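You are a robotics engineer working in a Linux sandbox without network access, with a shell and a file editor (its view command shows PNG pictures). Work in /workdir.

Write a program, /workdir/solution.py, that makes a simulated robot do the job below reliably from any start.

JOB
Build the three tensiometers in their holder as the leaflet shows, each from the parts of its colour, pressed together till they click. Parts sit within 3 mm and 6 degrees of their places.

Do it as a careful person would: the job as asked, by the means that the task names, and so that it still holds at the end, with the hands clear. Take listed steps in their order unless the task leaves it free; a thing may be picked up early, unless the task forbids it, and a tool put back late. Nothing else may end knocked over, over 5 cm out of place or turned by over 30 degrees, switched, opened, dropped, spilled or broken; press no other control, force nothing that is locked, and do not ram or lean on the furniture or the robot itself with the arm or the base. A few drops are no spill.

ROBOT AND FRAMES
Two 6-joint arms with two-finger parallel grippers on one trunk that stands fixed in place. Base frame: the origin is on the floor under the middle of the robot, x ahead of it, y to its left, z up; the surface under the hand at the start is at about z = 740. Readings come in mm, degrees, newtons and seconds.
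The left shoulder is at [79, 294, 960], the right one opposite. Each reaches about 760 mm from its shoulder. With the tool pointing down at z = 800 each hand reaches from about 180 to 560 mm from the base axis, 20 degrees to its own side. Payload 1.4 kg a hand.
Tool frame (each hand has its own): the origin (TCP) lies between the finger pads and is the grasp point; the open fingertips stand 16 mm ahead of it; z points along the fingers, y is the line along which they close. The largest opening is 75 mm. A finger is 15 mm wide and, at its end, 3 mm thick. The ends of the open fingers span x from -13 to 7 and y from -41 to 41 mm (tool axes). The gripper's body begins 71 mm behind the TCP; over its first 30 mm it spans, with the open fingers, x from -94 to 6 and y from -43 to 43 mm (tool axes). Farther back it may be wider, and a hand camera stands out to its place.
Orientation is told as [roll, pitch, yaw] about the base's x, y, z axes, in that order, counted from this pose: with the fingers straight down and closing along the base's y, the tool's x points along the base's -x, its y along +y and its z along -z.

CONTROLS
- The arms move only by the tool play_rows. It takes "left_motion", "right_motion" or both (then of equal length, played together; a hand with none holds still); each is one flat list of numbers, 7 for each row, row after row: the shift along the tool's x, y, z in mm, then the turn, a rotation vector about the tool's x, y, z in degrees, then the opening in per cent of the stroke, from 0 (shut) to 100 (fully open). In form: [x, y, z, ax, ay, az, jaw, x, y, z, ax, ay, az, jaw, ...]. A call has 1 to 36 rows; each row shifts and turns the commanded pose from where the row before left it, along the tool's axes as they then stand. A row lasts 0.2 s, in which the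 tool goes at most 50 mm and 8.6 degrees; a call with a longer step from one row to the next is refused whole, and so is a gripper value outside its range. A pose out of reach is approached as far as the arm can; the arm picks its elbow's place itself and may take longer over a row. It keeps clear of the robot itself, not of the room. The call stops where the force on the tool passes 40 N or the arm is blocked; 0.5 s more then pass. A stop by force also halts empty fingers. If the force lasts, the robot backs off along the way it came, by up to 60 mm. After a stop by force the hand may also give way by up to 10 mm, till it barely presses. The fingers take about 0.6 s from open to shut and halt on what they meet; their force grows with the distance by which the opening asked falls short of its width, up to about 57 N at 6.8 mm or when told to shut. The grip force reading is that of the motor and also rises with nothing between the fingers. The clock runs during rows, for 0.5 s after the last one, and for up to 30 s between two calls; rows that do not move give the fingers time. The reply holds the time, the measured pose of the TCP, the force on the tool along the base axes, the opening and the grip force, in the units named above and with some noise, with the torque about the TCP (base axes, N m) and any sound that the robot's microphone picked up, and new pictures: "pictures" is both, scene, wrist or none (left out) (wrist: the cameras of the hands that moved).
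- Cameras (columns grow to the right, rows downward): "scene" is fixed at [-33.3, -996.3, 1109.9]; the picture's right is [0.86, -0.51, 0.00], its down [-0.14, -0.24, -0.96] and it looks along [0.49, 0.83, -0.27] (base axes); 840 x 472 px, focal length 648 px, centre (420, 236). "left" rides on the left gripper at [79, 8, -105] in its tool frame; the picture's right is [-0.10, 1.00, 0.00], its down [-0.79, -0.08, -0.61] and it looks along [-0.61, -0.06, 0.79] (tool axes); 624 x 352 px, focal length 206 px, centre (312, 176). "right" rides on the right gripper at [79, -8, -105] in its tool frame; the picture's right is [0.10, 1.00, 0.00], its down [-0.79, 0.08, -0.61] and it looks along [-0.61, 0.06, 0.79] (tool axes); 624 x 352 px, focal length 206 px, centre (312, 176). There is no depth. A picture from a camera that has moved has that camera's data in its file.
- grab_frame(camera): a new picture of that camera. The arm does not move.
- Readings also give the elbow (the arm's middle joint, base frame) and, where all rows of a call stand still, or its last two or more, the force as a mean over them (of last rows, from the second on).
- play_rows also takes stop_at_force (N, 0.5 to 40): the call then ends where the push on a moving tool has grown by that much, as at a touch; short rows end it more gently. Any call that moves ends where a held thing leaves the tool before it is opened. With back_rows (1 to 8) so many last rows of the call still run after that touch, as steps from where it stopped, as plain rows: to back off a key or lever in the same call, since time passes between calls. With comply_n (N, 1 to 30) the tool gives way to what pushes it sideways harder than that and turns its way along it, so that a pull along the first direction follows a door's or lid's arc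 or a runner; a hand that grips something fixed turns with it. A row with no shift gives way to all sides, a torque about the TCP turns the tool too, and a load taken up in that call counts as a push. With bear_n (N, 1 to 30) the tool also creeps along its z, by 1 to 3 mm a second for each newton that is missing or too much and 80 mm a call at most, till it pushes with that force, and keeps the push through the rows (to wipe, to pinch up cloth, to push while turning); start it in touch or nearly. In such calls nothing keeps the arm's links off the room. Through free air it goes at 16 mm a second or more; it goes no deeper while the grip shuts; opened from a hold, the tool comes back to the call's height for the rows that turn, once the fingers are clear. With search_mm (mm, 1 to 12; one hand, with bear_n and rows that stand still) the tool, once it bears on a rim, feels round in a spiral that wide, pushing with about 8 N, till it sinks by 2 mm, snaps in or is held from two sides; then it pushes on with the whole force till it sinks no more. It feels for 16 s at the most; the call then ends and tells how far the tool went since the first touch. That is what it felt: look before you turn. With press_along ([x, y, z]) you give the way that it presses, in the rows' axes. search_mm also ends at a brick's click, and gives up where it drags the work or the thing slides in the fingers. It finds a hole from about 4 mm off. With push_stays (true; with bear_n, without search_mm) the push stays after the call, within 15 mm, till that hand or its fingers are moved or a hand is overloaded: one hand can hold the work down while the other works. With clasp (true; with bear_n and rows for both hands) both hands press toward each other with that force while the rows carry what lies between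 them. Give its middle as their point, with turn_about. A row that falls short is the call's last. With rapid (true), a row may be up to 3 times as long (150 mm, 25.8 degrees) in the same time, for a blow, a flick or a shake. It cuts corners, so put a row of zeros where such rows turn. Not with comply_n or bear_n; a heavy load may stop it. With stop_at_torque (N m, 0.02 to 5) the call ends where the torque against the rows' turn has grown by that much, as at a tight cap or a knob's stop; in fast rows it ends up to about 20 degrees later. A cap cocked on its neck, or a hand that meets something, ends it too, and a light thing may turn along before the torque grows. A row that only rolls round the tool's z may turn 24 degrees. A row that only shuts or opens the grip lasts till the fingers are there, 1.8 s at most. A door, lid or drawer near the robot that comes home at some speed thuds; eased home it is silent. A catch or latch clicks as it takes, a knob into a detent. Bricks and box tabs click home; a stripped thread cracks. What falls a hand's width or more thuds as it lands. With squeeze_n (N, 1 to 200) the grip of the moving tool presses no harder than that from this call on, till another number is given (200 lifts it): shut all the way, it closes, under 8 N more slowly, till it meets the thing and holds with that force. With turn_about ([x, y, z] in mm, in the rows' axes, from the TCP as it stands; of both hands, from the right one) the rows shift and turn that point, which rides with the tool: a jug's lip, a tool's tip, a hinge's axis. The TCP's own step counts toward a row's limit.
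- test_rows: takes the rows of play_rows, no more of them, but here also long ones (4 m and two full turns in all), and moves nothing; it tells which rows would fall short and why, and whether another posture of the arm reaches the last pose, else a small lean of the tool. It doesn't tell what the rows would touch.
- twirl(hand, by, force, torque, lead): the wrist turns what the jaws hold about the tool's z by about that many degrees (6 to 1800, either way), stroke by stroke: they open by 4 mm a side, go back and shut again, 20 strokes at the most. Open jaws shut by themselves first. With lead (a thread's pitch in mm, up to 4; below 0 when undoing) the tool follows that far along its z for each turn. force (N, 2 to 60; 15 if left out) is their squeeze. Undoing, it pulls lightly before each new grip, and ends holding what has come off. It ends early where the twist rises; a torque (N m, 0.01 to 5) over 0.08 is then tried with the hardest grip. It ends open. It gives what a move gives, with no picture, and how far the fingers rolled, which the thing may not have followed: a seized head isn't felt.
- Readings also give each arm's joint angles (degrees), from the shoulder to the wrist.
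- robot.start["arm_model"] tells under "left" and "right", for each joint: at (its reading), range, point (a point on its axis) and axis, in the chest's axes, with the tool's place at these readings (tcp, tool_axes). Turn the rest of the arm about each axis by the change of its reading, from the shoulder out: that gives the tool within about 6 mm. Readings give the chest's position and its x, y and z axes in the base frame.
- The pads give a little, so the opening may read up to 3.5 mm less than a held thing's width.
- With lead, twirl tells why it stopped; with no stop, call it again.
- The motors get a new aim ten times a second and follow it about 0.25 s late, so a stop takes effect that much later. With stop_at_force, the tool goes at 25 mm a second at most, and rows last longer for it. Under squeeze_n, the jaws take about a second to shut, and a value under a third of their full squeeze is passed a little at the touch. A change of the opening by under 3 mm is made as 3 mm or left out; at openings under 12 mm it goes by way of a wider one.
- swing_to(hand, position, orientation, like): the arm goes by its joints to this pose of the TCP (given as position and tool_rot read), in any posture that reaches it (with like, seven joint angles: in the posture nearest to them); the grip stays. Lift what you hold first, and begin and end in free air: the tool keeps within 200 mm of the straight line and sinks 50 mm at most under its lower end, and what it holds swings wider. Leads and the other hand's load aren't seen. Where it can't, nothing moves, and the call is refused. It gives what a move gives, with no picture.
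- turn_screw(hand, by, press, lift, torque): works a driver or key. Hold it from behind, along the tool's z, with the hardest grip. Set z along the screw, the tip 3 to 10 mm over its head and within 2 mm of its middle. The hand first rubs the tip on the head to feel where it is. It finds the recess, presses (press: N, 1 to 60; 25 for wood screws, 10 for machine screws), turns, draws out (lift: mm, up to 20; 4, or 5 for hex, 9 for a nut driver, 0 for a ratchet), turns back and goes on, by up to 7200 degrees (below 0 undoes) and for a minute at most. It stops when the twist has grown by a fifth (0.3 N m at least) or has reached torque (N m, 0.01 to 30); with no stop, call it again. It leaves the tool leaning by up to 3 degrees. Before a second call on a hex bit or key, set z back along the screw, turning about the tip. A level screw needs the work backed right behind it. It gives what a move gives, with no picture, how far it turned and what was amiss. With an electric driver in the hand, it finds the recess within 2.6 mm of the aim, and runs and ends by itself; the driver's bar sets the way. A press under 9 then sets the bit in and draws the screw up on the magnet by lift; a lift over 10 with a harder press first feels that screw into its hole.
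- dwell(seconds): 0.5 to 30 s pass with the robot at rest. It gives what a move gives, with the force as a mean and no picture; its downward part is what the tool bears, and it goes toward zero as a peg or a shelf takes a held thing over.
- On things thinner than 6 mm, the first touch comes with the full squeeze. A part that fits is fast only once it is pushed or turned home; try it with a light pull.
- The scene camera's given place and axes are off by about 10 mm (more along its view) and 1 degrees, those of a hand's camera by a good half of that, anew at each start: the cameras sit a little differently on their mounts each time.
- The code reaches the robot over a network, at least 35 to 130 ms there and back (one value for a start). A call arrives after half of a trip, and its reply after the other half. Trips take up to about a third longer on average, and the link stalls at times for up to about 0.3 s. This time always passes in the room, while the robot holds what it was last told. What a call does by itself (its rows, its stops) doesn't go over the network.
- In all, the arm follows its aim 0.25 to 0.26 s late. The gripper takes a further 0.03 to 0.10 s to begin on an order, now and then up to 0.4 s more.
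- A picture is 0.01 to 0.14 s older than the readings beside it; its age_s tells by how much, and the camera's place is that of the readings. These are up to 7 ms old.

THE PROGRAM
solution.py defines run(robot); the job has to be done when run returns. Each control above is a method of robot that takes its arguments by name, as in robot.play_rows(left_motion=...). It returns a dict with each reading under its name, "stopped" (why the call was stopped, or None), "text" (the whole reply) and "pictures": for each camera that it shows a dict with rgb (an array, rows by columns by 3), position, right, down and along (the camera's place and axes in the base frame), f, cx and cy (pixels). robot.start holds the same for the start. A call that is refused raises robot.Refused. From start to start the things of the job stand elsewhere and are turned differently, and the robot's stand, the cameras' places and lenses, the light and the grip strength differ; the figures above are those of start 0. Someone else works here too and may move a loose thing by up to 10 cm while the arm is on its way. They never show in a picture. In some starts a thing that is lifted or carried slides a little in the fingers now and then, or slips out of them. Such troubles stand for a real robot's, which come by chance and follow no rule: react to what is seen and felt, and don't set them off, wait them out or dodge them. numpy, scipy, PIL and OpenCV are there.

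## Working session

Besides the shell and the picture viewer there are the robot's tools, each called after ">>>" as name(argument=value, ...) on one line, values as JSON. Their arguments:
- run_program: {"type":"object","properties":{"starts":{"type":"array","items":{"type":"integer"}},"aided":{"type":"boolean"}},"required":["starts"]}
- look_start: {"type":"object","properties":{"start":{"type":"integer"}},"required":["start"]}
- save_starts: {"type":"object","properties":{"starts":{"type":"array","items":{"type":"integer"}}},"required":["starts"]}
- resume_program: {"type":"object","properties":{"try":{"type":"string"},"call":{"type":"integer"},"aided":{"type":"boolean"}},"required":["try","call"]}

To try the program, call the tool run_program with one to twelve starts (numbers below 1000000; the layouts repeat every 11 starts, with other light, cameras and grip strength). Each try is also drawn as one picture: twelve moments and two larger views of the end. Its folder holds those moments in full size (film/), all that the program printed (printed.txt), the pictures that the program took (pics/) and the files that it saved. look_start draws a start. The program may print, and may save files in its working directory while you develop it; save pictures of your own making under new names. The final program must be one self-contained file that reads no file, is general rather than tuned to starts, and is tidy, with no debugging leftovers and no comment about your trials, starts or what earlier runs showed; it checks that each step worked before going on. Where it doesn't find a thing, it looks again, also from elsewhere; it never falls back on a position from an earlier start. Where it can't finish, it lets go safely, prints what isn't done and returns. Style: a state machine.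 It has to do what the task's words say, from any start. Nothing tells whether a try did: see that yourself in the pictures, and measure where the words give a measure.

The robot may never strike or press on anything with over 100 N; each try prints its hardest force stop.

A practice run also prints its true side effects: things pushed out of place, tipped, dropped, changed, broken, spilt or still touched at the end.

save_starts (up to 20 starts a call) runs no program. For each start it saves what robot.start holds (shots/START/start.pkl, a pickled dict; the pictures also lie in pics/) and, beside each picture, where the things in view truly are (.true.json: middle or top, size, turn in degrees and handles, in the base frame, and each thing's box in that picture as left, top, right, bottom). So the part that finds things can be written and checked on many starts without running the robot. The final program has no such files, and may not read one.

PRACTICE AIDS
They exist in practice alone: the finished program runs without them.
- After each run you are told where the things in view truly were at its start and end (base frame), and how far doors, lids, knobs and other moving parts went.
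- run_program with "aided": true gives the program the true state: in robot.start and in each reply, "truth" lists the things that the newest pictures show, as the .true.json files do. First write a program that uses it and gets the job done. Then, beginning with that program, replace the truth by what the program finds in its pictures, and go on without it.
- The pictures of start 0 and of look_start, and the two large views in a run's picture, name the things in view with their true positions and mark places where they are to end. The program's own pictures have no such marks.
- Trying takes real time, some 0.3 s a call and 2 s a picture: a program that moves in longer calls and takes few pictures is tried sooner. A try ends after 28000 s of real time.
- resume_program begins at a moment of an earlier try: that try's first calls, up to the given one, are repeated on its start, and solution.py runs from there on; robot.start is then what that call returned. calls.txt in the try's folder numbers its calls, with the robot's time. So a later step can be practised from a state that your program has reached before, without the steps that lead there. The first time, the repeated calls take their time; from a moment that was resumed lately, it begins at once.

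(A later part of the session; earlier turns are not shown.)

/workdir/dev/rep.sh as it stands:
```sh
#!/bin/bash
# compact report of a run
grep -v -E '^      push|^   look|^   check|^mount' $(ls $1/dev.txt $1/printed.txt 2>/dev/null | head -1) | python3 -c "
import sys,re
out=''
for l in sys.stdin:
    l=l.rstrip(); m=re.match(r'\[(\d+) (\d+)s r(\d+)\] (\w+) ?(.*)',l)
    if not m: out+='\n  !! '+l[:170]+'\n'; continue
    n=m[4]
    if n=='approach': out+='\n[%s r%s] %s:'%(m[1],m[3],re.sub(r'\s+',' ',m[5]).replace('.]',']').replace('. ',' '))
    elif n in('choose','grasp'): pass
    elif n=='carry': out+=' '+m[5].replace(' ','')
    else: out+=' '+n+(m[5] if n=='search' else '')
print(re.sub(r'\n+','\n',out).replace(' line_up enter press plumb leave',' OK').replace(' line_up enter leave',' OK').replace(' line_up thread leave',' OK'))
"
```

>>> run_program(starts=[61,62,63,64,65,66,67,68,69,70,71])

```text
start 61: the program ran to its end; ended at 1223 s after 630 calls; force stops 0; side effects: none; picture: runs/041_start61/film.png
truly, at the start (base frame, mm): ceramic cup middle [393.0, 241.0, 778.0], turned 160.0 degrees; drip collar middle [436.0, -363.0, 746.0], turned 142.0 degrees; ceramic cup middle [429.0, -120.0, 752.0], turned 109.0 degrees; drip collar middle [374.0, 51.0, 746.0], turned -5.0 degrees; ceramic cup middle [361.0, 161.0, 778.0], turned -146.0 degrees; drip collar middle [361.0, -143.0, 746.0], turned 152.0 degrees; shaft middle [422.0, -72.0, 751.0], turned -47.0 degrees; sight tube middle [450.0, -559.0, 765.0], turned 2.0 degrees; vacuum gauge middle [470.0, -265.0, 757.0], turned 134.0 degrees; shaft middle [623.0, 62.0, 807.0], turned -106.0 degrees; sight tube middle [493.0, -707.0, 753.0], turned 34.0 degrees; vacuum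 gauge middle [654.0, -329.0, 757.0], turned 130.0 degrees; shaft middle [646.0, 141.0, 827.0], turned -106.0 degrees; sight tube middle [423.0, -499.0, 759.0], turned -169.0 degrees; vacuum gauge middle [649.0, -184.0, 757.0], turned -114.0 degrees; cup rack middle [580.0, 74.0, 757.0], turned -106.0 degrees
truly, at the end (base frame, mm): ceramic cup middle [565.0, -115.0, 790.0], turned 107.0 degrees; drip collar middle [564.0, -210.0, 842.0], turned -178.0 degrees; ceramic cup middle [565.0, -210.0, 790.0], turned 117.0 degrees; drip collar middle [564.0, -305.0, 842.0], turned -55.0 degrees; ceramic cup middle [564.0, -305.0, 790.0], turned 154.0 degrees; drip collar middle [564.0, -116.0, 842.0], turned 141.0 degrees; shaft middle [565.0, -115.0, 853.0], turned 126.0 degrees; sight tube middle [565.0, -115.0, 906.0], turned -152.0 degrees; vacuum gauge middle [565.0, -115.0, 942.0], turned 153.0 degrees; shaft middle [565.0, -210.0, 873.0], turned -137.0 degrees; sight tube middle [565.0, -210.0, 946.0], turned 161.0 degrees; vacuum gauge middle [565.0, -210.0, 982.0], turned 138.0 degrees; shaft middle [564.0, -305.0, 893.0], turned -135.0 degrees; sight tube middle [564.0, -305.0, 986.0], turned -139.0 degrees; vacuum gauge middle [564.0, -305.0, 1022.0], turned -124.0 degrees; peg board middle [503.0, -535.0, 750.0], turned -90.0 degrees
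END real 1309 calls 630

start 62: the program ran to its end; ended at 1448 s after 736 calls; force stops 0; side effects: none; picture: runs/041_start62/film.png
truly, at the start (base frame, mm): ceramic cup middle [480.0, 313.0, 790.0], turned 64.0 degrees; drip collar middle [330.0, -49.0, 746.0], turned 106.0 degrees; ceramic cup middle [287.0, 114.0, 778.0], turned -51.0 degrees; drip collar middle [425.0, -59.0, 746.0], turned 167.0 degrees; ceramic cup middle [493.0, 457.0, 752.0], turned 174.0 degrees; drip collar middle [591.0, 17.0, 746.0], turned -69.0 degrees; shaft middle [598.0, 91.0, 751.0], turned -95.0 degrees; sight tube middle [563.0, -247.0, 753.0], turned -107.0 degrees; vacuum gauge middle [311.0, -423.0, 757.0], turned -126.0 degrees; shaft middle [519.0, 276.0, 807.0], turned -101.0 degrees; sight tube middle [351.0, -117.0, 753.0], turned 117.0 degrees; vacuum gauge middle [450.0, -240.0, 760.0], turned 176.0 degrees; shaft middle [534.0, 357.0, 827.0], turned -101.0 degrees; sight tube middle [516.0, -385.0, 765.0], turned -52.0 degrees; vacuum gauge middle [339.0, -321.0, 757.0], turned -95.0 degrees; peg board middle [460.0, -375.0, 750.0], turned -90.0 degrees
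truly, at the end (base frame, mm): ceramic cup middle [515.0, 35.0, 790.0], turned 34.0 degrees; drip collar middle [515.0, 35.0, 842.0], turned 99.0 degrees; ceramic cup middle [515.0, -59.0, 790.0], turned -83.0 degrees; drip collar middle [515.0, -59.0, 842.0], turned 166.0 degrees; ceramic cup middle [514.0, -155.0, 790.0], turned 65.0 degrees; drip collar middle [514.0, -155.0, 842.0], turned -178.0 degrees; shaft middle [515.0, 35.0, 853.0], turned 119.0 degrees; sight tube middle [515.0, 35.0, 906.0], turned -139.0 degrees; vacuum gauge middle [515.0, 35.0, 942.0], turned -26.0 degrees; shaft middle [515.0, -59.0, 873.0], turned -140.0 degrees; sight tube middle [515.0, -59.0, 946.0], turned -33.0 degrees; vacuum gauge middle [515.0, -59.0, 982.0], turned 109.0 degrees; shaft middle [514.0, -155.0, 893.0], turned -160.0 degrees; sight tube middle [514.0, -155.0, 986.0], turned 127.0 degrees; vacuum gauge middle [514.0, -155.0, 1022.0], turned -45.0 degrees; cup rack middle [475.0, 285.0, 757.0], turned -101.0 degrees
END real 1528 calls 736

start 63: the program ran to its end; ended at 1219 s after 639 calls; force stops 0; side effects: none; picture: runs/041_start63/film.png
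truly, at the start (base frame, mm): ceramic cup middle [386.0, 68.0, 778.0], turned 76.0 degrees; drip collar middle [342.0, 133.0, 746.0], turned 35.0 degrees; ceramic cup middle [588.0, 37.0, 778.0], turned 5.0 degrees; drip collar middle [598.0, -57.0, 746.0], turned 48.0 degrees; ceramic cup middle [462.0, 334.0, 778.0], turned 172.0 degrees; drip collar middle [640.0, -379.0, 746.0], turned 79.0 degrees; shaft middle [525.0, 389.0, 751.0], turned 34.0 degrees; sight tube middle [263.0, -445.0, 753.0], turned -165.0 degrees; vacuum gauge middle [592.0, -295.0, 757.0], turned -83.0 degrees; shaft middle [633.0, 278.0, 807.0], turned -62.0 degrees; sight tube middle [339.0, -506.0, 753.0], turned 168.0 degrees; vacuum gauge middle [450.0, -418.0, 769.0], turned -168.0 degrees; shaft middle [595.0, 351.0, 827.0], turned -62.0 degrees; sight tube middle [344.0, -556.0, 753.0], turned -96.0 degrees; vacuum gauge middle [394.0, -106.0, 757.0], turned -87.0 degrees; peg board middle [460.0, -425.0, 750.0], turned -90.0 degrees
truly, at the end (base frame, mm): ceramic cup middle [515.0, -15.0, 790.0], turned 58.0 degrees; drip collar middle [514.0, -15.0, 842.0], turned 7.0 degrees; ceramic cup middle [515.0, -110.0, 790.0], turned -2.0 degrees; drip collar middle [515.0, -205.0, 842.0], turned 57.0 degrees; ceramic cup middle [515.0, -205.0, 790.0], turned 102.0 degrees; drip collar middle [515.0, -110.0, 842.0], turned 110.0 degrees; shaft middle [515.0, -15.0, 853.0], turned 112.0 degrees; sight tube middle [515.0, -15.0, 906.0], turned -12.0 degrees; vacuum gauge middle [515.0, -15.0, 942.0], turned -52.0 degrees; shaft middle [515.0, -110.0, 873.0], turned -99.0 degrees; sight tube middle [515.0, -110.0, 946.0], turned -39.0 degrees; vacuum gauge middle [515.0, -110.0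, 982.0], turned -128.0 degrees; shaft middle [515.0, -204.0, 893.0], turned -124.0 degrees; sight tube middle [515.0, -203.0, 986.0], turned -170.0 degrees; vacuum gauge middle [516.0, -203.0, 1022.0], turned -107.0 degrees; peg board middle [460.0, -425.0, 750.0], turned -90.0 degrees
END real 1322 calls 639

start 64: the program ran to its end; ended at 1043 s after 541 calls; force stops 0; side effects: none; picture: runs/041_start64/film.png
truly, at the start (base frame, mm): ceramic cup middle [580.0, 71.0, 778.0], turned -75.0 degrees; drip collar middle [302.0, -256.0, 746.0], turned -1.0 degrees; ceramic cup middle [278.0, 44.0, 778.0], turned 129.0 degrees; drip collar middle [293.0, -353.0, 746.0], turned -115.0 degrees; ceramic cup middle [570.0, 212.0, 778.0], turned -163.0 degrees; drip collar middle [315.0, -40.0, 746.0], turned -49.0 degrees; shaft middle [282.0, -173.0, 751.0], turned 122.0 degrees; sight tube middle [427.0, -239.0, 753.0], turned -2.0 degrees; vacuum gauge middle [348.0, -562.0, 757.0], turned 103.0 degrees; shaft middle [453.0, 143.0, 807.0], turned -106.0 degrees; sight tube middle [381.0, -211.0, 753.0], turned -110.0 degrees; vacuum gauge middle [519.0, -629.0, 757.0], turned -170.0 degrees; shaft middle [476.0, 222.0, 827.0], turned -106.0 degrees; sight tube middle [340.0, -424.0, 753.0], turned -28.0 degrees; vacuum gauge middle [433.0, -308.0, 757.0], turned 65.0 degrees; cup rack middle [410.0, 155.0, 757.0], turned -106.0 degrees
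truly, at the end (base frame, mm): ceramic cup middle [515.0, -65.0, 790.0], turned -107.0 degrees; drip collar middle [514.0, -255.0, 842.0], turned -42.0 degrees; ceramic cup middle [515.0, -160.0, 790.0], turned 88.0 degrees; drip collar middle [514.0, -160.0, 842.0], turned -34.0 degrees; ceramic cup middle [514.0, -255.0, 790.0], turned -154.0 degrees; drip collar middle [515.0, -65.0, 842.0], turned -56.0 degrees; shaft middle [515.0, -65.0, 853.0], turned 147.0 degrees; sight tube middle [515.0, -65.0, 906.0], turned 157.0 degrees; vacuum gauge middle [515.0, -65.0, 942.0], turned 164.0 degrees; shaft middle [515.0, -160.0, 873.0], turned -136.0 degrees; sight tube middle [515.0, -160.0, 946.0], turned -160.0 degrees; vacuum gauge middle [515.0, -160.0, 982.0], turned -119.0 degrees; shaft middle [514.0, -255.0, 893.0], turned -148.0 degrees; sight tube middle [515.0, -255.0, 986.0], turned 55.0 degrees; vacuum gauge middle [515.0, -255.0, 1022.0], turned 114.0 degrees; cup rack middle [410.0, 155.0, 757.0], turned -106.0 degrees
END real 1197 calls 541

start 65: the program ran to its end; ended at 2988 s after 1152 calls; force stops 0; side effects: none; picture: runs/041_start65/film.png
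truly, at the start (base frame, mm): ceramic cup middle [671.0, 76.0, 778.0], turned 80.0 degrees; drip collar middle [410.0, -185.0, 746.0], turned -134.0 degrees; ceramic cup middle [549.0, -218.0, 752.0], turned 6.0 degrees; drip collar middle [531.0, -160.0, 746.0], turned -90.0 degrees; ceramic cup middle [555.0, 318.0, 778.0], turned 45.0 degrees; drip collar middle [459.0, 12.0, 746.0], turned 11.0 degrees; shaft middle [418.0, 338.0, 751.0], turned -178.0 degrees; sight tube middle [683.0, -485.0, 753.0], turned 145.0 degrees; vacuum gauge middle [389.0, -215.0, 757.0], turned 160.0 degrees; shaft middle [525.0, 195.0, 807.0], turned -102.0 degrees; sight tube middle [680.0, -357.0, 753.0], turned 90.0 degrees; vacuum gauge middle [457.0, -487.0, 757.0], turned 64.0 degrees; shaft middle [542.0, 275.0, 827.0], turned -102.0 degrees; sight tube middle [465.0, -259.0, 753.0], turned 134.0 degrees; vacuum gauge middle [411.0, -366.0, 757.0], turned -4.0 degrees; cup rack middle [481.0, 204.0, 757.0], turned -102.0 degrees
truly, at the end (base frame, mm): ceramic cup middle [615.0, -15.0, 790.0], turned 68.0 degrees; drip collar middle [615.0, -205.0, 842.0], turned -173.0 degrees; ceramic cup middle [615.0, -110.0, 790.0], turned 109.0 degrees; drip collar middle [615.0, -110.0, 842.0], turned -110.0 degrees; ceramic cup middle [615.0, -205.0, 790.0], turned 175.0 degrees; drip collar middle [615.0, -15.0, 842.0], turned 1.0 degrees; shaft middle [615.0, -15.0, 853.0], turned 153.0 degrees; sight tube middle [615.0, -15.0, 906.0], turned 132.0 degrees; vacuum gauge middle [615.0, -15.0, 942.0], turned -117.0 degrees; shaft middle [615.0, -110.0, 873.0], turned -131.0 degrees; sight tube middle [680.0, -357.0, 753.0], turned 90.0 degrees; vacuum gauge middle [457.0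, -487.0, 757.0], turned 64.0 degrees; shaft middle [615.0, -205.0, 893.0], turned -157.0 degrees; sight tube middle [615.0, -205.0, 986.0], turned -180.0 degrees; vacuum gauge middle [615.0, -205.0, 1022.0], turned 18.0 degrees; cup rack middle [481.0, 203.0, 757.0], turned -102.0 degrees
not done: the orange tensiometer's tube
not done: the orange tensiometer's gauge
END real 2578 calls 1152

start 66: the program ran to its end; ended at 1064 s after 581 calls; force stops 0; side effects: none; picture: runs/041_start66/film.png
truly, at the start (base frame, mm): ceramic cup middle [363.0, 219.0, 778.0], turned -122.0 degrees; drip collar middle [601.0, 85.0, 746.0], turned -53.0 degrees; ceramic cup middle [307.0, -184.0, 778.0], turned 151.0 degrees; drip collar middle [587.0, -34.0, 746.0], turned 60.0 degrees; ceramic cup middle [432.0, 0.0, 778.0], turned -153.0 degrees; drip collar middle [599.0, -125.0, 746.0], turned -23.0 degrees; shaft middle [395.0, 75.0, 751.0], turned 113.0 degrees; sight tube middle [509.0, -597.0, 753.0], turned -67.0 degrees; vacuum gauge middle [613.0, -453.0, 769.0], turned 40.0 degrees; shaft middle [505.0, 205.0, 807.0], turned -90.0 degrees; sight tube middle [423.0, -154.0, 753.0], turned 43.0 degrees; vacuum gauge middle [341.0, -510.0, 757.0], turned 70.0 degrees; shaft middle [505.0, 287.0, 827.0], turned -90.0 degrees; sight tube middle [334.0, -304.0, 753.0], turned -86.0 degrees; vacuum gauge middle [413.0, -230.0, 757.0], turned -9.0 degrees; cup rack middle [460.0, 205.0, 757.0], turned -90.0 degrees
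truly, at the end (base frame, mm): ceramic cup middle [514.0, -15.0, 790.0], turned -152.0 degrees; drip collar middle [514.0, -16.0, 842.0], turned -103.0 degrees; ceramic cup middle [514.0, -110.0, 790.0], turned -179.0 degrees; drip collar middle [514.0, -110.0, 842.0], turned 79.0 degrees; ceramic cup middle [515.0, -205.0, 790.0], turned 177.0 degrees; drip collar middle [515.0, -206.0, 842.0], turned -22.0 degrees; shaft middle [514.0, -15.0, 853.0], turned -138.0 degrees; sight tube middle [514.0, -15.0, 906.0], turned 137.0 degrees; vacuum gauge middle [514.0, -15.0, 942.0], turned 60.0 degrees; shaft middle [514.0, -110.0, 873.0], turned -119.0 degrees; sight tube middle [514.0, -110.0, 946.0], turned 179.0 degrees; vacuum gauge middle [514.0, -110.0, 982.0], turned 130.0 degrees; shaft middle [515.0, -205.0, 893.0], turned -130.0 degrees; sight tube middle [515.0, -205.0, 986.0], turned -138.0 degrees; vacuum gauge middle [515.0, -205.0, 1022.0], turned -9.0 degrees; cup rack middle [460.0, 205.0, 757.0], turned -90.0 degrees
END real 1192 calls 581

start 67: the program ran to its end; ended at 956 s after 496 calls; force stops 0; side effects: none; picture: runs/041_start67/film.png
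truly, at the start (base frame, mm): ceramic cup middle [487.0, 44.0, 778.0], turned 62.0 degrees; drip collar middle [301.0, 23.0, 746.0], turned 11.0 degrees; ceramic cup middle [550.0, 353.0, 778.0], turned -140.0 degrees; drip collar middle [578.0, -290.0, 746.0], turned -93.0 degrees; ceramic cup middle [335.0, 32.0, 778.0], turned 125.0 degrees; drip collar middle [393.0, -143.0, 746.0], turned -31.0 degrees; shaft middle [444.0, -136.0, 751.0], turned -173.0 degrees; sight tube middle [575.0, -485.0, 753.0], turned 102.0 degrees; vacuum gauge middle [357.0, -571.0, 757.0], turned -76.0 degrees; shaft middle [535.0, 193.0, 807.0], turned -97.0 degrees; sight tube middle [410.0, -246.0, 753.0], turned 31.0 degrees; vacuum gauge middle [569.0, -197.0, 757.0], turned 155.0 degrees; shaft middle [545.0, 274.0, 827.0], turned -97.0 degrees; sight tube middle [358.0, -364.0, 753.0], turned -112.0 degrees; vacuum gauge middle [283.0, -340.0, 757.0], turned -113.0 degrees; peg board middle [460.0, -425.0, 750.0], turned -90.0 degrees
truly, at the end (base frame, mm): ceramic cup middle [515.0, -15.0, 790.0], turned 74.0 degrees; drip collar middle [514.0, -110.0, 842.0], turned -20.0 degrees; ceramic cup middle [515.0, -110.0, 790.0], turned 172.0 degrees; drip collar middle [515.0, -15.0, 842.0], turned -64.0 degrees; ceramic cup middle [515.0, -205.0, 790.0], turned 85.0 degrees; drip collar middle [514.0, -205.0, 842.0], turned -42.0 degrees; shaft middle [515.0, -15.0, 853.0], turned -87.0 degrees; sight tube middle [515.0, -15.0, 906.0], turned -160.0 degrees; vacuum gauge middle [515.0, -15.0, 942.0], turned -5.0 degrees; shaft middle [515.0, -110.0, 873.0], turned -125.0 degrees; sight tube middle [515.0, -110.0, 946.0], turned -165.0 degrees; vacuum gauge middle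 [515.0, -110.0, 982.0], turned 174.0 degrees; shaft middle [514.0, -205.0, 893.0], turned -138.0 degrees; sight tube middle [514.0, -205.0, 986.0], turned -170.0 degrees; vacuum gauge middle [514.0, -205.0, 1022.0], turned -153.0 degrees; peg board middle [460.0, -425.0, 750.0], turned -90.0 degrees
END real 1069 calls 496

start 68: the program ran to its end; ended at 1159 s after 609 calls; force stops 0; side effects: none; picture: runs/041_start68/film.png
truly, at the start (base frame, mm): ceramic cup middle [345.0, -113.0, 752.0], turned -173.0 degrees; drip collar middle [362.0, -171.0, 746.0], turned -73.0 degrees; ceramic cup middle [375.0, -308.0, 752.0], turned -50.0 degrees; drip collar middle [371.0, 48.0, 746.0], turned 51.0 degrees; ceramic cup middle [375.0, -71.0, 778.0], turned 78.0 degrees; drip collar middle [390.0, -398.0, 746.0], turned 135.0 degrees; shaft middle [490.0, -197.0, 751.0], turned -131.0 degrees; sight tube middle [683.0, -318.0, 753.0], turned 175.0 degrees; vacuum gauge middle [440.0, -284.0, 757.0], turned -142.0 degrees; shaft middle [591.0, 81.0, 807.0], turned -115.0 degrees; sight tube middle [636.0, -245.0, 753.0], turned 30.0 degrees; vacuum gauge middle [496.0, -586.0, 769.0], turned -31.0 degrees; shaft middle [625.0, 156.0, 827.0], turned -115.0 degrees; sight tube middle [427.0, -401.0, 753.0], turned -172.0 degrees; vacuum gauge middle [512.0, -362.0, 760.0], turned -33.0 degrees; cup rack middle [550.0, 100.0, 757.0], turned -115.0 degrees
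truly, at the end (base frame, mm): ceramic cup middle [565.0, -115.0, 790.0], turned 32.0 degrees; drip collar middle [564.0, -306.0, 842.0], turned -87.0 degrees; ceramic cup middle [565.0, -210.0, 790.0], turned 91.0 degrees; drip collar middle [565.0, -210.0, 842.0], turned 11.0 degrees; ceramic cup middle [565.0, -306.0, 790.0], turned 37.0 degrees; drip collar middle [565.0, -115.0, 842.0], turned 165.0 degrees; shaft middle [565.0, -115.0, 853.0], turned 123.0 degrees; sight tube middle [565.0, -115.0, 906.0], turned 163.0 degrees; vacuum gauge middle [565.0, -115.0, 942.0], turned 123.0 degrees; shaft middle [565.0, -210.0, 873.0], turned -145.0 degrees; sight tube middle [565.0, -210.0, 946.0], turned -157.0 degrees; vacuum gauge middle [565.0, -210.0, 982.0], turned 21.0 degrees; shaft middle [565.0, -306.0, 893.0], turned -165.0 degrees; sight tube middle [565.0, -306.0, 986.0], turned -168.0 degrees; vacuum gauge middle [565.0, -306.0, 1022.0], turned 103.0 degrees; peg board middle [518.0, -566.0, 750.0], turned -96.0 degrees
setback: stopped in row 6 (right hand): the held thing left the tool; the commanded pose is now the measured o
END real 1296 calls 609

start 69: the program ran to its end; ended at 1097 s after 600 calls; force stops 0; side effects: none; picture: runs/041_start69/film.png
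truly, at the start (base frame, mm): ceramic cup middle [345.0, 353.0, 778.0], turned 119.0 degrees; drip collar middle [324.0, 111.0, 746.0], turned -93.0 degrees; ceramic cup middle [484.0, 236.0, 790.0], turned 36.0 degrees; drip collar middle [364.0, -73.0, 746.0], turned -48.0 degrees; ceramic cup middle [473.0, -153.0, 790.0], turned -166.0 degrees; drip collar middle [410.0, -274.0, 746.0], turned 68.0 degrees; shaft middle [423.0, -23.0, 751.0], turned 155.0 degrees; sight tube middle [314.0, -366.0, 753.0], turned -142.0 degrees; vacuum gauge middle [352.0, -170.0, 757.0], turned 142.0 degrees; shaft middle [536.0, 251.0, 807.0], turned -87.0 degrees; sight tube middle [302.0, -442.0, 753.0], turned -150.0 degrees; vacuum gauge middle [572.0, -344.0, 757.0], turned -161.0 degrees; shaft middle [531.0, 333.0, 827.0], turned -87.0 degrees; sight tube middle [593.0, -193.0, 753.0], turned 101.0 degrees; vacuum gauge middle [437.0, -406.0, 769.0], turned 143.0 degrees; peg board middle [482.0, -445.0, 750.0], turned -86.0 degrees
truly, at the end (base frame, mm): ceramic cup middle [515.0, -15.0, 790.0], turned 80.0 degrees; drip collar middle [514.0, -15.0, 842.0], turned -123.0 degrees; ceramic cup middle [515.0, -110.0, 790.0], turned 8.0 degrees; drip collar middle [515.0, -204.0, 842.0], turned -77.0 degrees; ceramic cup middle [515.0, -205.0, 790.0], turned -174.0 degrees; drip collar middle [514.0, -110.0, 842.0], turned 89.0 degrees; shaft middle [515.0, -15.0, 853.0], turned 159.0 degrees; sight tube middle [515.0, -15.0, 906.0], turned -150.0 degrees; vacuum gauge middle [515.0, -15.0, 942.0], turned 152.0 degrees; shaft middle [515.0, -110.0, 873.0], turned -125.0 degrees; sight tube middle [515.0, -110.0, 946.0], turned -159.0 degrees; vacuum gauge middle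 [515.0, -110.0, 982.0], turned -130.0 degrees; shaft middle [515.0, -205.0, 893.0], turned -134.0 degrees; sight tube middle [516.0, -205.0, 986.0], turned 154.0 degrees; vacuum gauge middle [516.0, -204.0, 1022.0], turned 174.0 degrees; cup rack middle [491.0, 249.0, 757.0], turned -87.0 degrees
END real 1193 calls 600

start 70: the program ran to its end; ended at 1286 s after 623 calls; force stops 0; side effects: none; picture: runs/041_start70/film.png
truly, at the start (base frame, mm): ceramic cup middle [308.0, 229.0, 778.0], turned 3.0 degrees; drip collar middle [403.0, -103.0, 746.0], turned -21.0 degrees; ceramic cup middle [498.0, 54.0, 790.0], turned 87.0 degrees; drip collar middle [614.0, -101.0, 746.0], turned 172.0 degrees; ceramic cup middle [467.0, 349.0, 778.0], turned -99.0 degrees; drip collar middle [416.0, -37.0, 746.0], turned -7.0 degrees; shaft middle [367.0, 151.0, 751.0], turned 153.0 degrees; sight tube middle [564.0, -308.0, 753.0], turned 13.0 degrees; vacuum gauge middle [284.0, -221.0, 757.0], turned 45.0 degrees; shaft middle [499.0, 170.0, 807.0], turned -81.0 degrees; sight tube middle [564.0, -473.0, 753.0], turned -60.0 degrees; vacuum gauge middle [373.0, -430.0, 769.0], turned -179.0 degrees; shaft middle [486.0, 251.0, 827.0], turned -81.0 degrees; sight tube middle [491.0, -459.0, 753.0], turned 85.0 degrees; vacuum gauge middle [365.0, -260.0, 757.0], turned 6.0 degrees; peg board middle [390.0, -450.0, 750.0], turned -107.0 degrees
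truly, at the end (base frame, mm): ceramic cup middle [515.0, -14.0, 790.0], turned -28.0 degrees; drip collar middle [515.0, -14.0, 842.0], turned -21.0 degrees; ceramic cup middle [515.0, -110.0, 790.0], turned 67.0 degrees; drip collar middle [516.0, -110.0, 842.0], turned -174.0 degrees; ceramic cup middle [515.0, -205.0, 790.0], turned -161.0 degrees; drip collar middle [515.0, -205.0, 842.0], turned -48.0 degrees; shaft middle [515.0, -14.0, 853.0], turned -159.0 degrees; sight tube middle [515.0, -14.0, 906.0], turned 162.0 degrees; vacuum gauge middle [515.0, -14.0, 942.0], turned 85.0 degrees; shaft middle [515.0, -110.0, 873.0], turned -92.0 degrees; sight tube middle [515.0, -110.0, 946.0], turned 139.0 degrees; vacuum gauge middle [515.0, -110.0, 982.0], turned -128.0 degrees; shaft middle [515.0, -205.0, 893.0], turned -121.0 degrees; sight tube middle [515.0, -205.0, 986.0], turned -48.0 degrees; vacuum gauge middle [515.0, -205.0, 1022.0], turned 17.0 degrees; peg board middle [390.0, -450.0, 750.0], turned -107.0 degrees
setback: no free path for the right arm
END real 1356 calls 623

start 71: the program ran to its end; ended at 1095 s after 581 calls; force stops 0; side effects: none; picture: runs/041_start71/film.png
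truly, at the start (base frame, mm): ceramic cup middle [565.0, 130.0, 778.0], turned -130.0 degrees; drip collar middle [312.0, -115.0, 746.0], turned 20.0 degrees; ceramic cup middle [473.0, 79.0, 778.0], turned 175.0 degrees; drip collar middle [389.0, -56.0, 746.0], turned -132.0 degrees; ceramic cup middle [351.0, 306.0, 778.0], turned -35.0 degrees; drip collar middle [407.0, 47.0, 746.0], turned 109.0 degrees; shaft middle [460.0, 372.0, 751.0], turned 48.0 degrees; sight tube middle [356.0, -563.0, 753.0], turned 46.0 degrees; vacuum gauge middle [343.0, -494.0, 757.0], turned 100.0 degrees; shaft middle [505.0, 205.0, 807.0], turned -90.0 degrees; sight tube middle [357.0, -79.0, 753.0], turned 4.0 degrees; vacuum gauge middle [413.0, -401.0, 769.0], turned 53.0 degrees; shaft middle [505.0, 287.0, 827.0], turned -90.0 degrees; sight tube middle [340.0, -325.0, 753.0], turned -152.0 degrees; vacuum gauge middle [573.0, -332.0, 757.0], turned -133.0 degrees; cup rack middle [460.0, 205.0, 757.0], turned -90.0 degrees
truly, at the end (base frame, mm): ceramic cup middle [515.0, -15.0, 790.0], turned -153.0 degrees; drip collar middle [514.0, -110.0, 842.0], turned 1.0 degrees; ceramic cup middle [515.0, -110.0, 790.0], turned 169.0 degrees; drip collar middle [515.0, -206.0, 842.0], turned -153.0 degrees; ceramic cup middle [515.0, -205.0, 790.0], turned -125.0 degrees; drip collar middle [515.0, -15.0, 842.0], turned 97.0 degrees; shaft middle [515.0, -15.0, 853.0], turned 159.0 degrees; sight tube middle [515.0, -15.0, 906.0], turned 168.0 degrees; vacuum gauge middle [515.0, -15.0, 942.0], turned 168.0 degrees; shaft middle [515.0, -110.0, 873.0], turned -119.0 degrees; sight tube middle [515.0, -110.0, 946.0], turned 12.0 degrees; vacuum gauge middle [515.0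, -110.0, 982.0], turned 93.0 degrees; shaft middle [515.0, -205.0, 893.0], turned -133.0 degrees; sight tube middle [515.0, -205.0, 986.0], turned 80.0 degrees; vacuum gauge middle [515.0, -205.0, 1022.0], turned -113.0 degrees; cup rack middle [460.0, 205.0, 757.0], turned -90.0 degrees
END real 1193 calls 581
```

```bash
cd /workdir; ls runs | tail -30; dev/rep.sh runs/041_start65
```

```text
036_start44
036_start45
036_start46
036_start47
036_start48
036_start49
037_start48
038_start50
038_start51
038_start52
038_start54
038_start59
038_start60
039_start53
039_start55
039_start56
039_start57
039_start58
040_start55
041_start61
041_start62
041_start63
041_start64
041_start65
041_start66
041_start67
041_start68
041_start69
041_start70
041_start71
 survey search['orange tube']
[75 r469] green cup at [654 70 778] t0 left lean 52 h50 cost 0.2 open 38 -> STACK: w22.7 OK verify search['orange cup', 'orange tube']
[108 r534] orange cup at [ 529 -223 752] t88 right lean 68 h54 cost 6.8 open 31 -> STACK: w23.0 OK verify
[139 r586] blue cup at [541 313 778] t0 left lean 68 h58 cost 6.0 open 38 -> STACK: w23.0 set_down
[155 r618] blue cup at [498 368 778] t0 left lean 68 h58 cost 5.7 open 38 -> STACK: w23.0 set_down
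[172 r644] blue cup at [497 366 778] t0 left lean 68 h58 cost 7.9 open 31 -> STACK:
[174 r647] blue cup at [497 366 778] t0 left lean 68 h58 cost 8.7 open 31 -> STACK: w23.0 set_down
[191 r679] blue cup at [587 157 778] t0 right lean 60 h52 cost 1.1 open 38 -> STACK: w22.7 OK verify
[220 r724] green shaft at [404 334 752] t94 left lean 90 h44 cost 6.6 open 27 -> STACK: w19.3 OK verify
[254 r778] green shaft at [598 -21 854] t0 right lean 45 h41 cost 3.5 open 34 -> STACK: press plumb leave verify
[276 r809] orange shaft at [510 190 806] t0 right lean 60 h58 cost 2.7 open 34 -> STACK: w18.8 OK verify
[308 r855] orange shaft at [ 598 -116 873] t0 right lean 38 h81 cost 2.9 open 34 -> STACK: press plumb leave verify
[334 r886] blue shaft at [527 270 827] t0 right lean 75 h77 cost 7.1 open 34 -> STACK: w19.0 line_up enter line_up enter OK verify
[392 r954] blue shaft at [ 596 -211 893] t0 right lean 30 h73 cost 2.8 open 34 -> STACK:
[394 r959] blue shaft at [ 596 -211 893] t1 right lean 30 h49 cost 2.9 open 34 -> STACK:
[396 r963] blue shaft at [ 596 -211 893] t1 right lean 38 h97 cost 3.0 open 34 -> STACK: press plumb leave verify
[417 r992] drip collar at [442 8 746] t0 right lean 45 h13 cost 1.2 open 56 -> STACK: w40.0 OK verify
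[440 r1029] drip collar at [ 511 -165 746] t0 right lean 45 h13 cost 1.4 open 56 -> STACK: w40.3 OK verify
[465 r1069] drip collar at [ 390 -189 746] t0 right lean 38 h13 cost 3.4 open 56 -> STACK: w40.0 OK verify search['green gauge', 'orange tube']
[491 r1122] green tube at [ 659 -492 753] t89 right lean -45 h39 cost 1.5 open 40 -> [ 423 -127 769] t0: w24.9 set_down
[507 r1151] green tube at [ 425 -126 768] t0 left lean 52 h37 cost 2.2 open 40 -> STACK: w24.9 OK verify search['orange tube'] search['orange tube'] search['orange tube'] abandon
[667 r1524] blue tube at [ 444 -263 753] t90 right lean 75 h40 cost 8.9 open 33 -> STACK: w24.6 line_up enter OK verify
[710 r1592] green gauge at [ 358 -226 760] t59 left lean 97 h26 cost 4.6 open 62 -> STACK: w46.8 OK verify
[749 r1651] green gauge at [598 -20 943] t1 left lean 52 h26 cost 4.7 open 62 -> STACK: press plumb leave verify
[779 r1697] blue gauge at [ 389 -370 758] t1 right lean 45 h23 cost 2.7 open 62 -> STACK: w46.8 OK verify take_up_again search['orange tube'] search['orange tube'] search['orange tube'] search['orange tube'] abandon take_up_again search['orange tube'] search['orange tube'] search['orange tube'] search['orange tube'] abandon finish
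  !! not done: the orange tensiometer's tube
  !! not done: the orange tensiometer's gauge
  !! END real 2578 calls 1152
```

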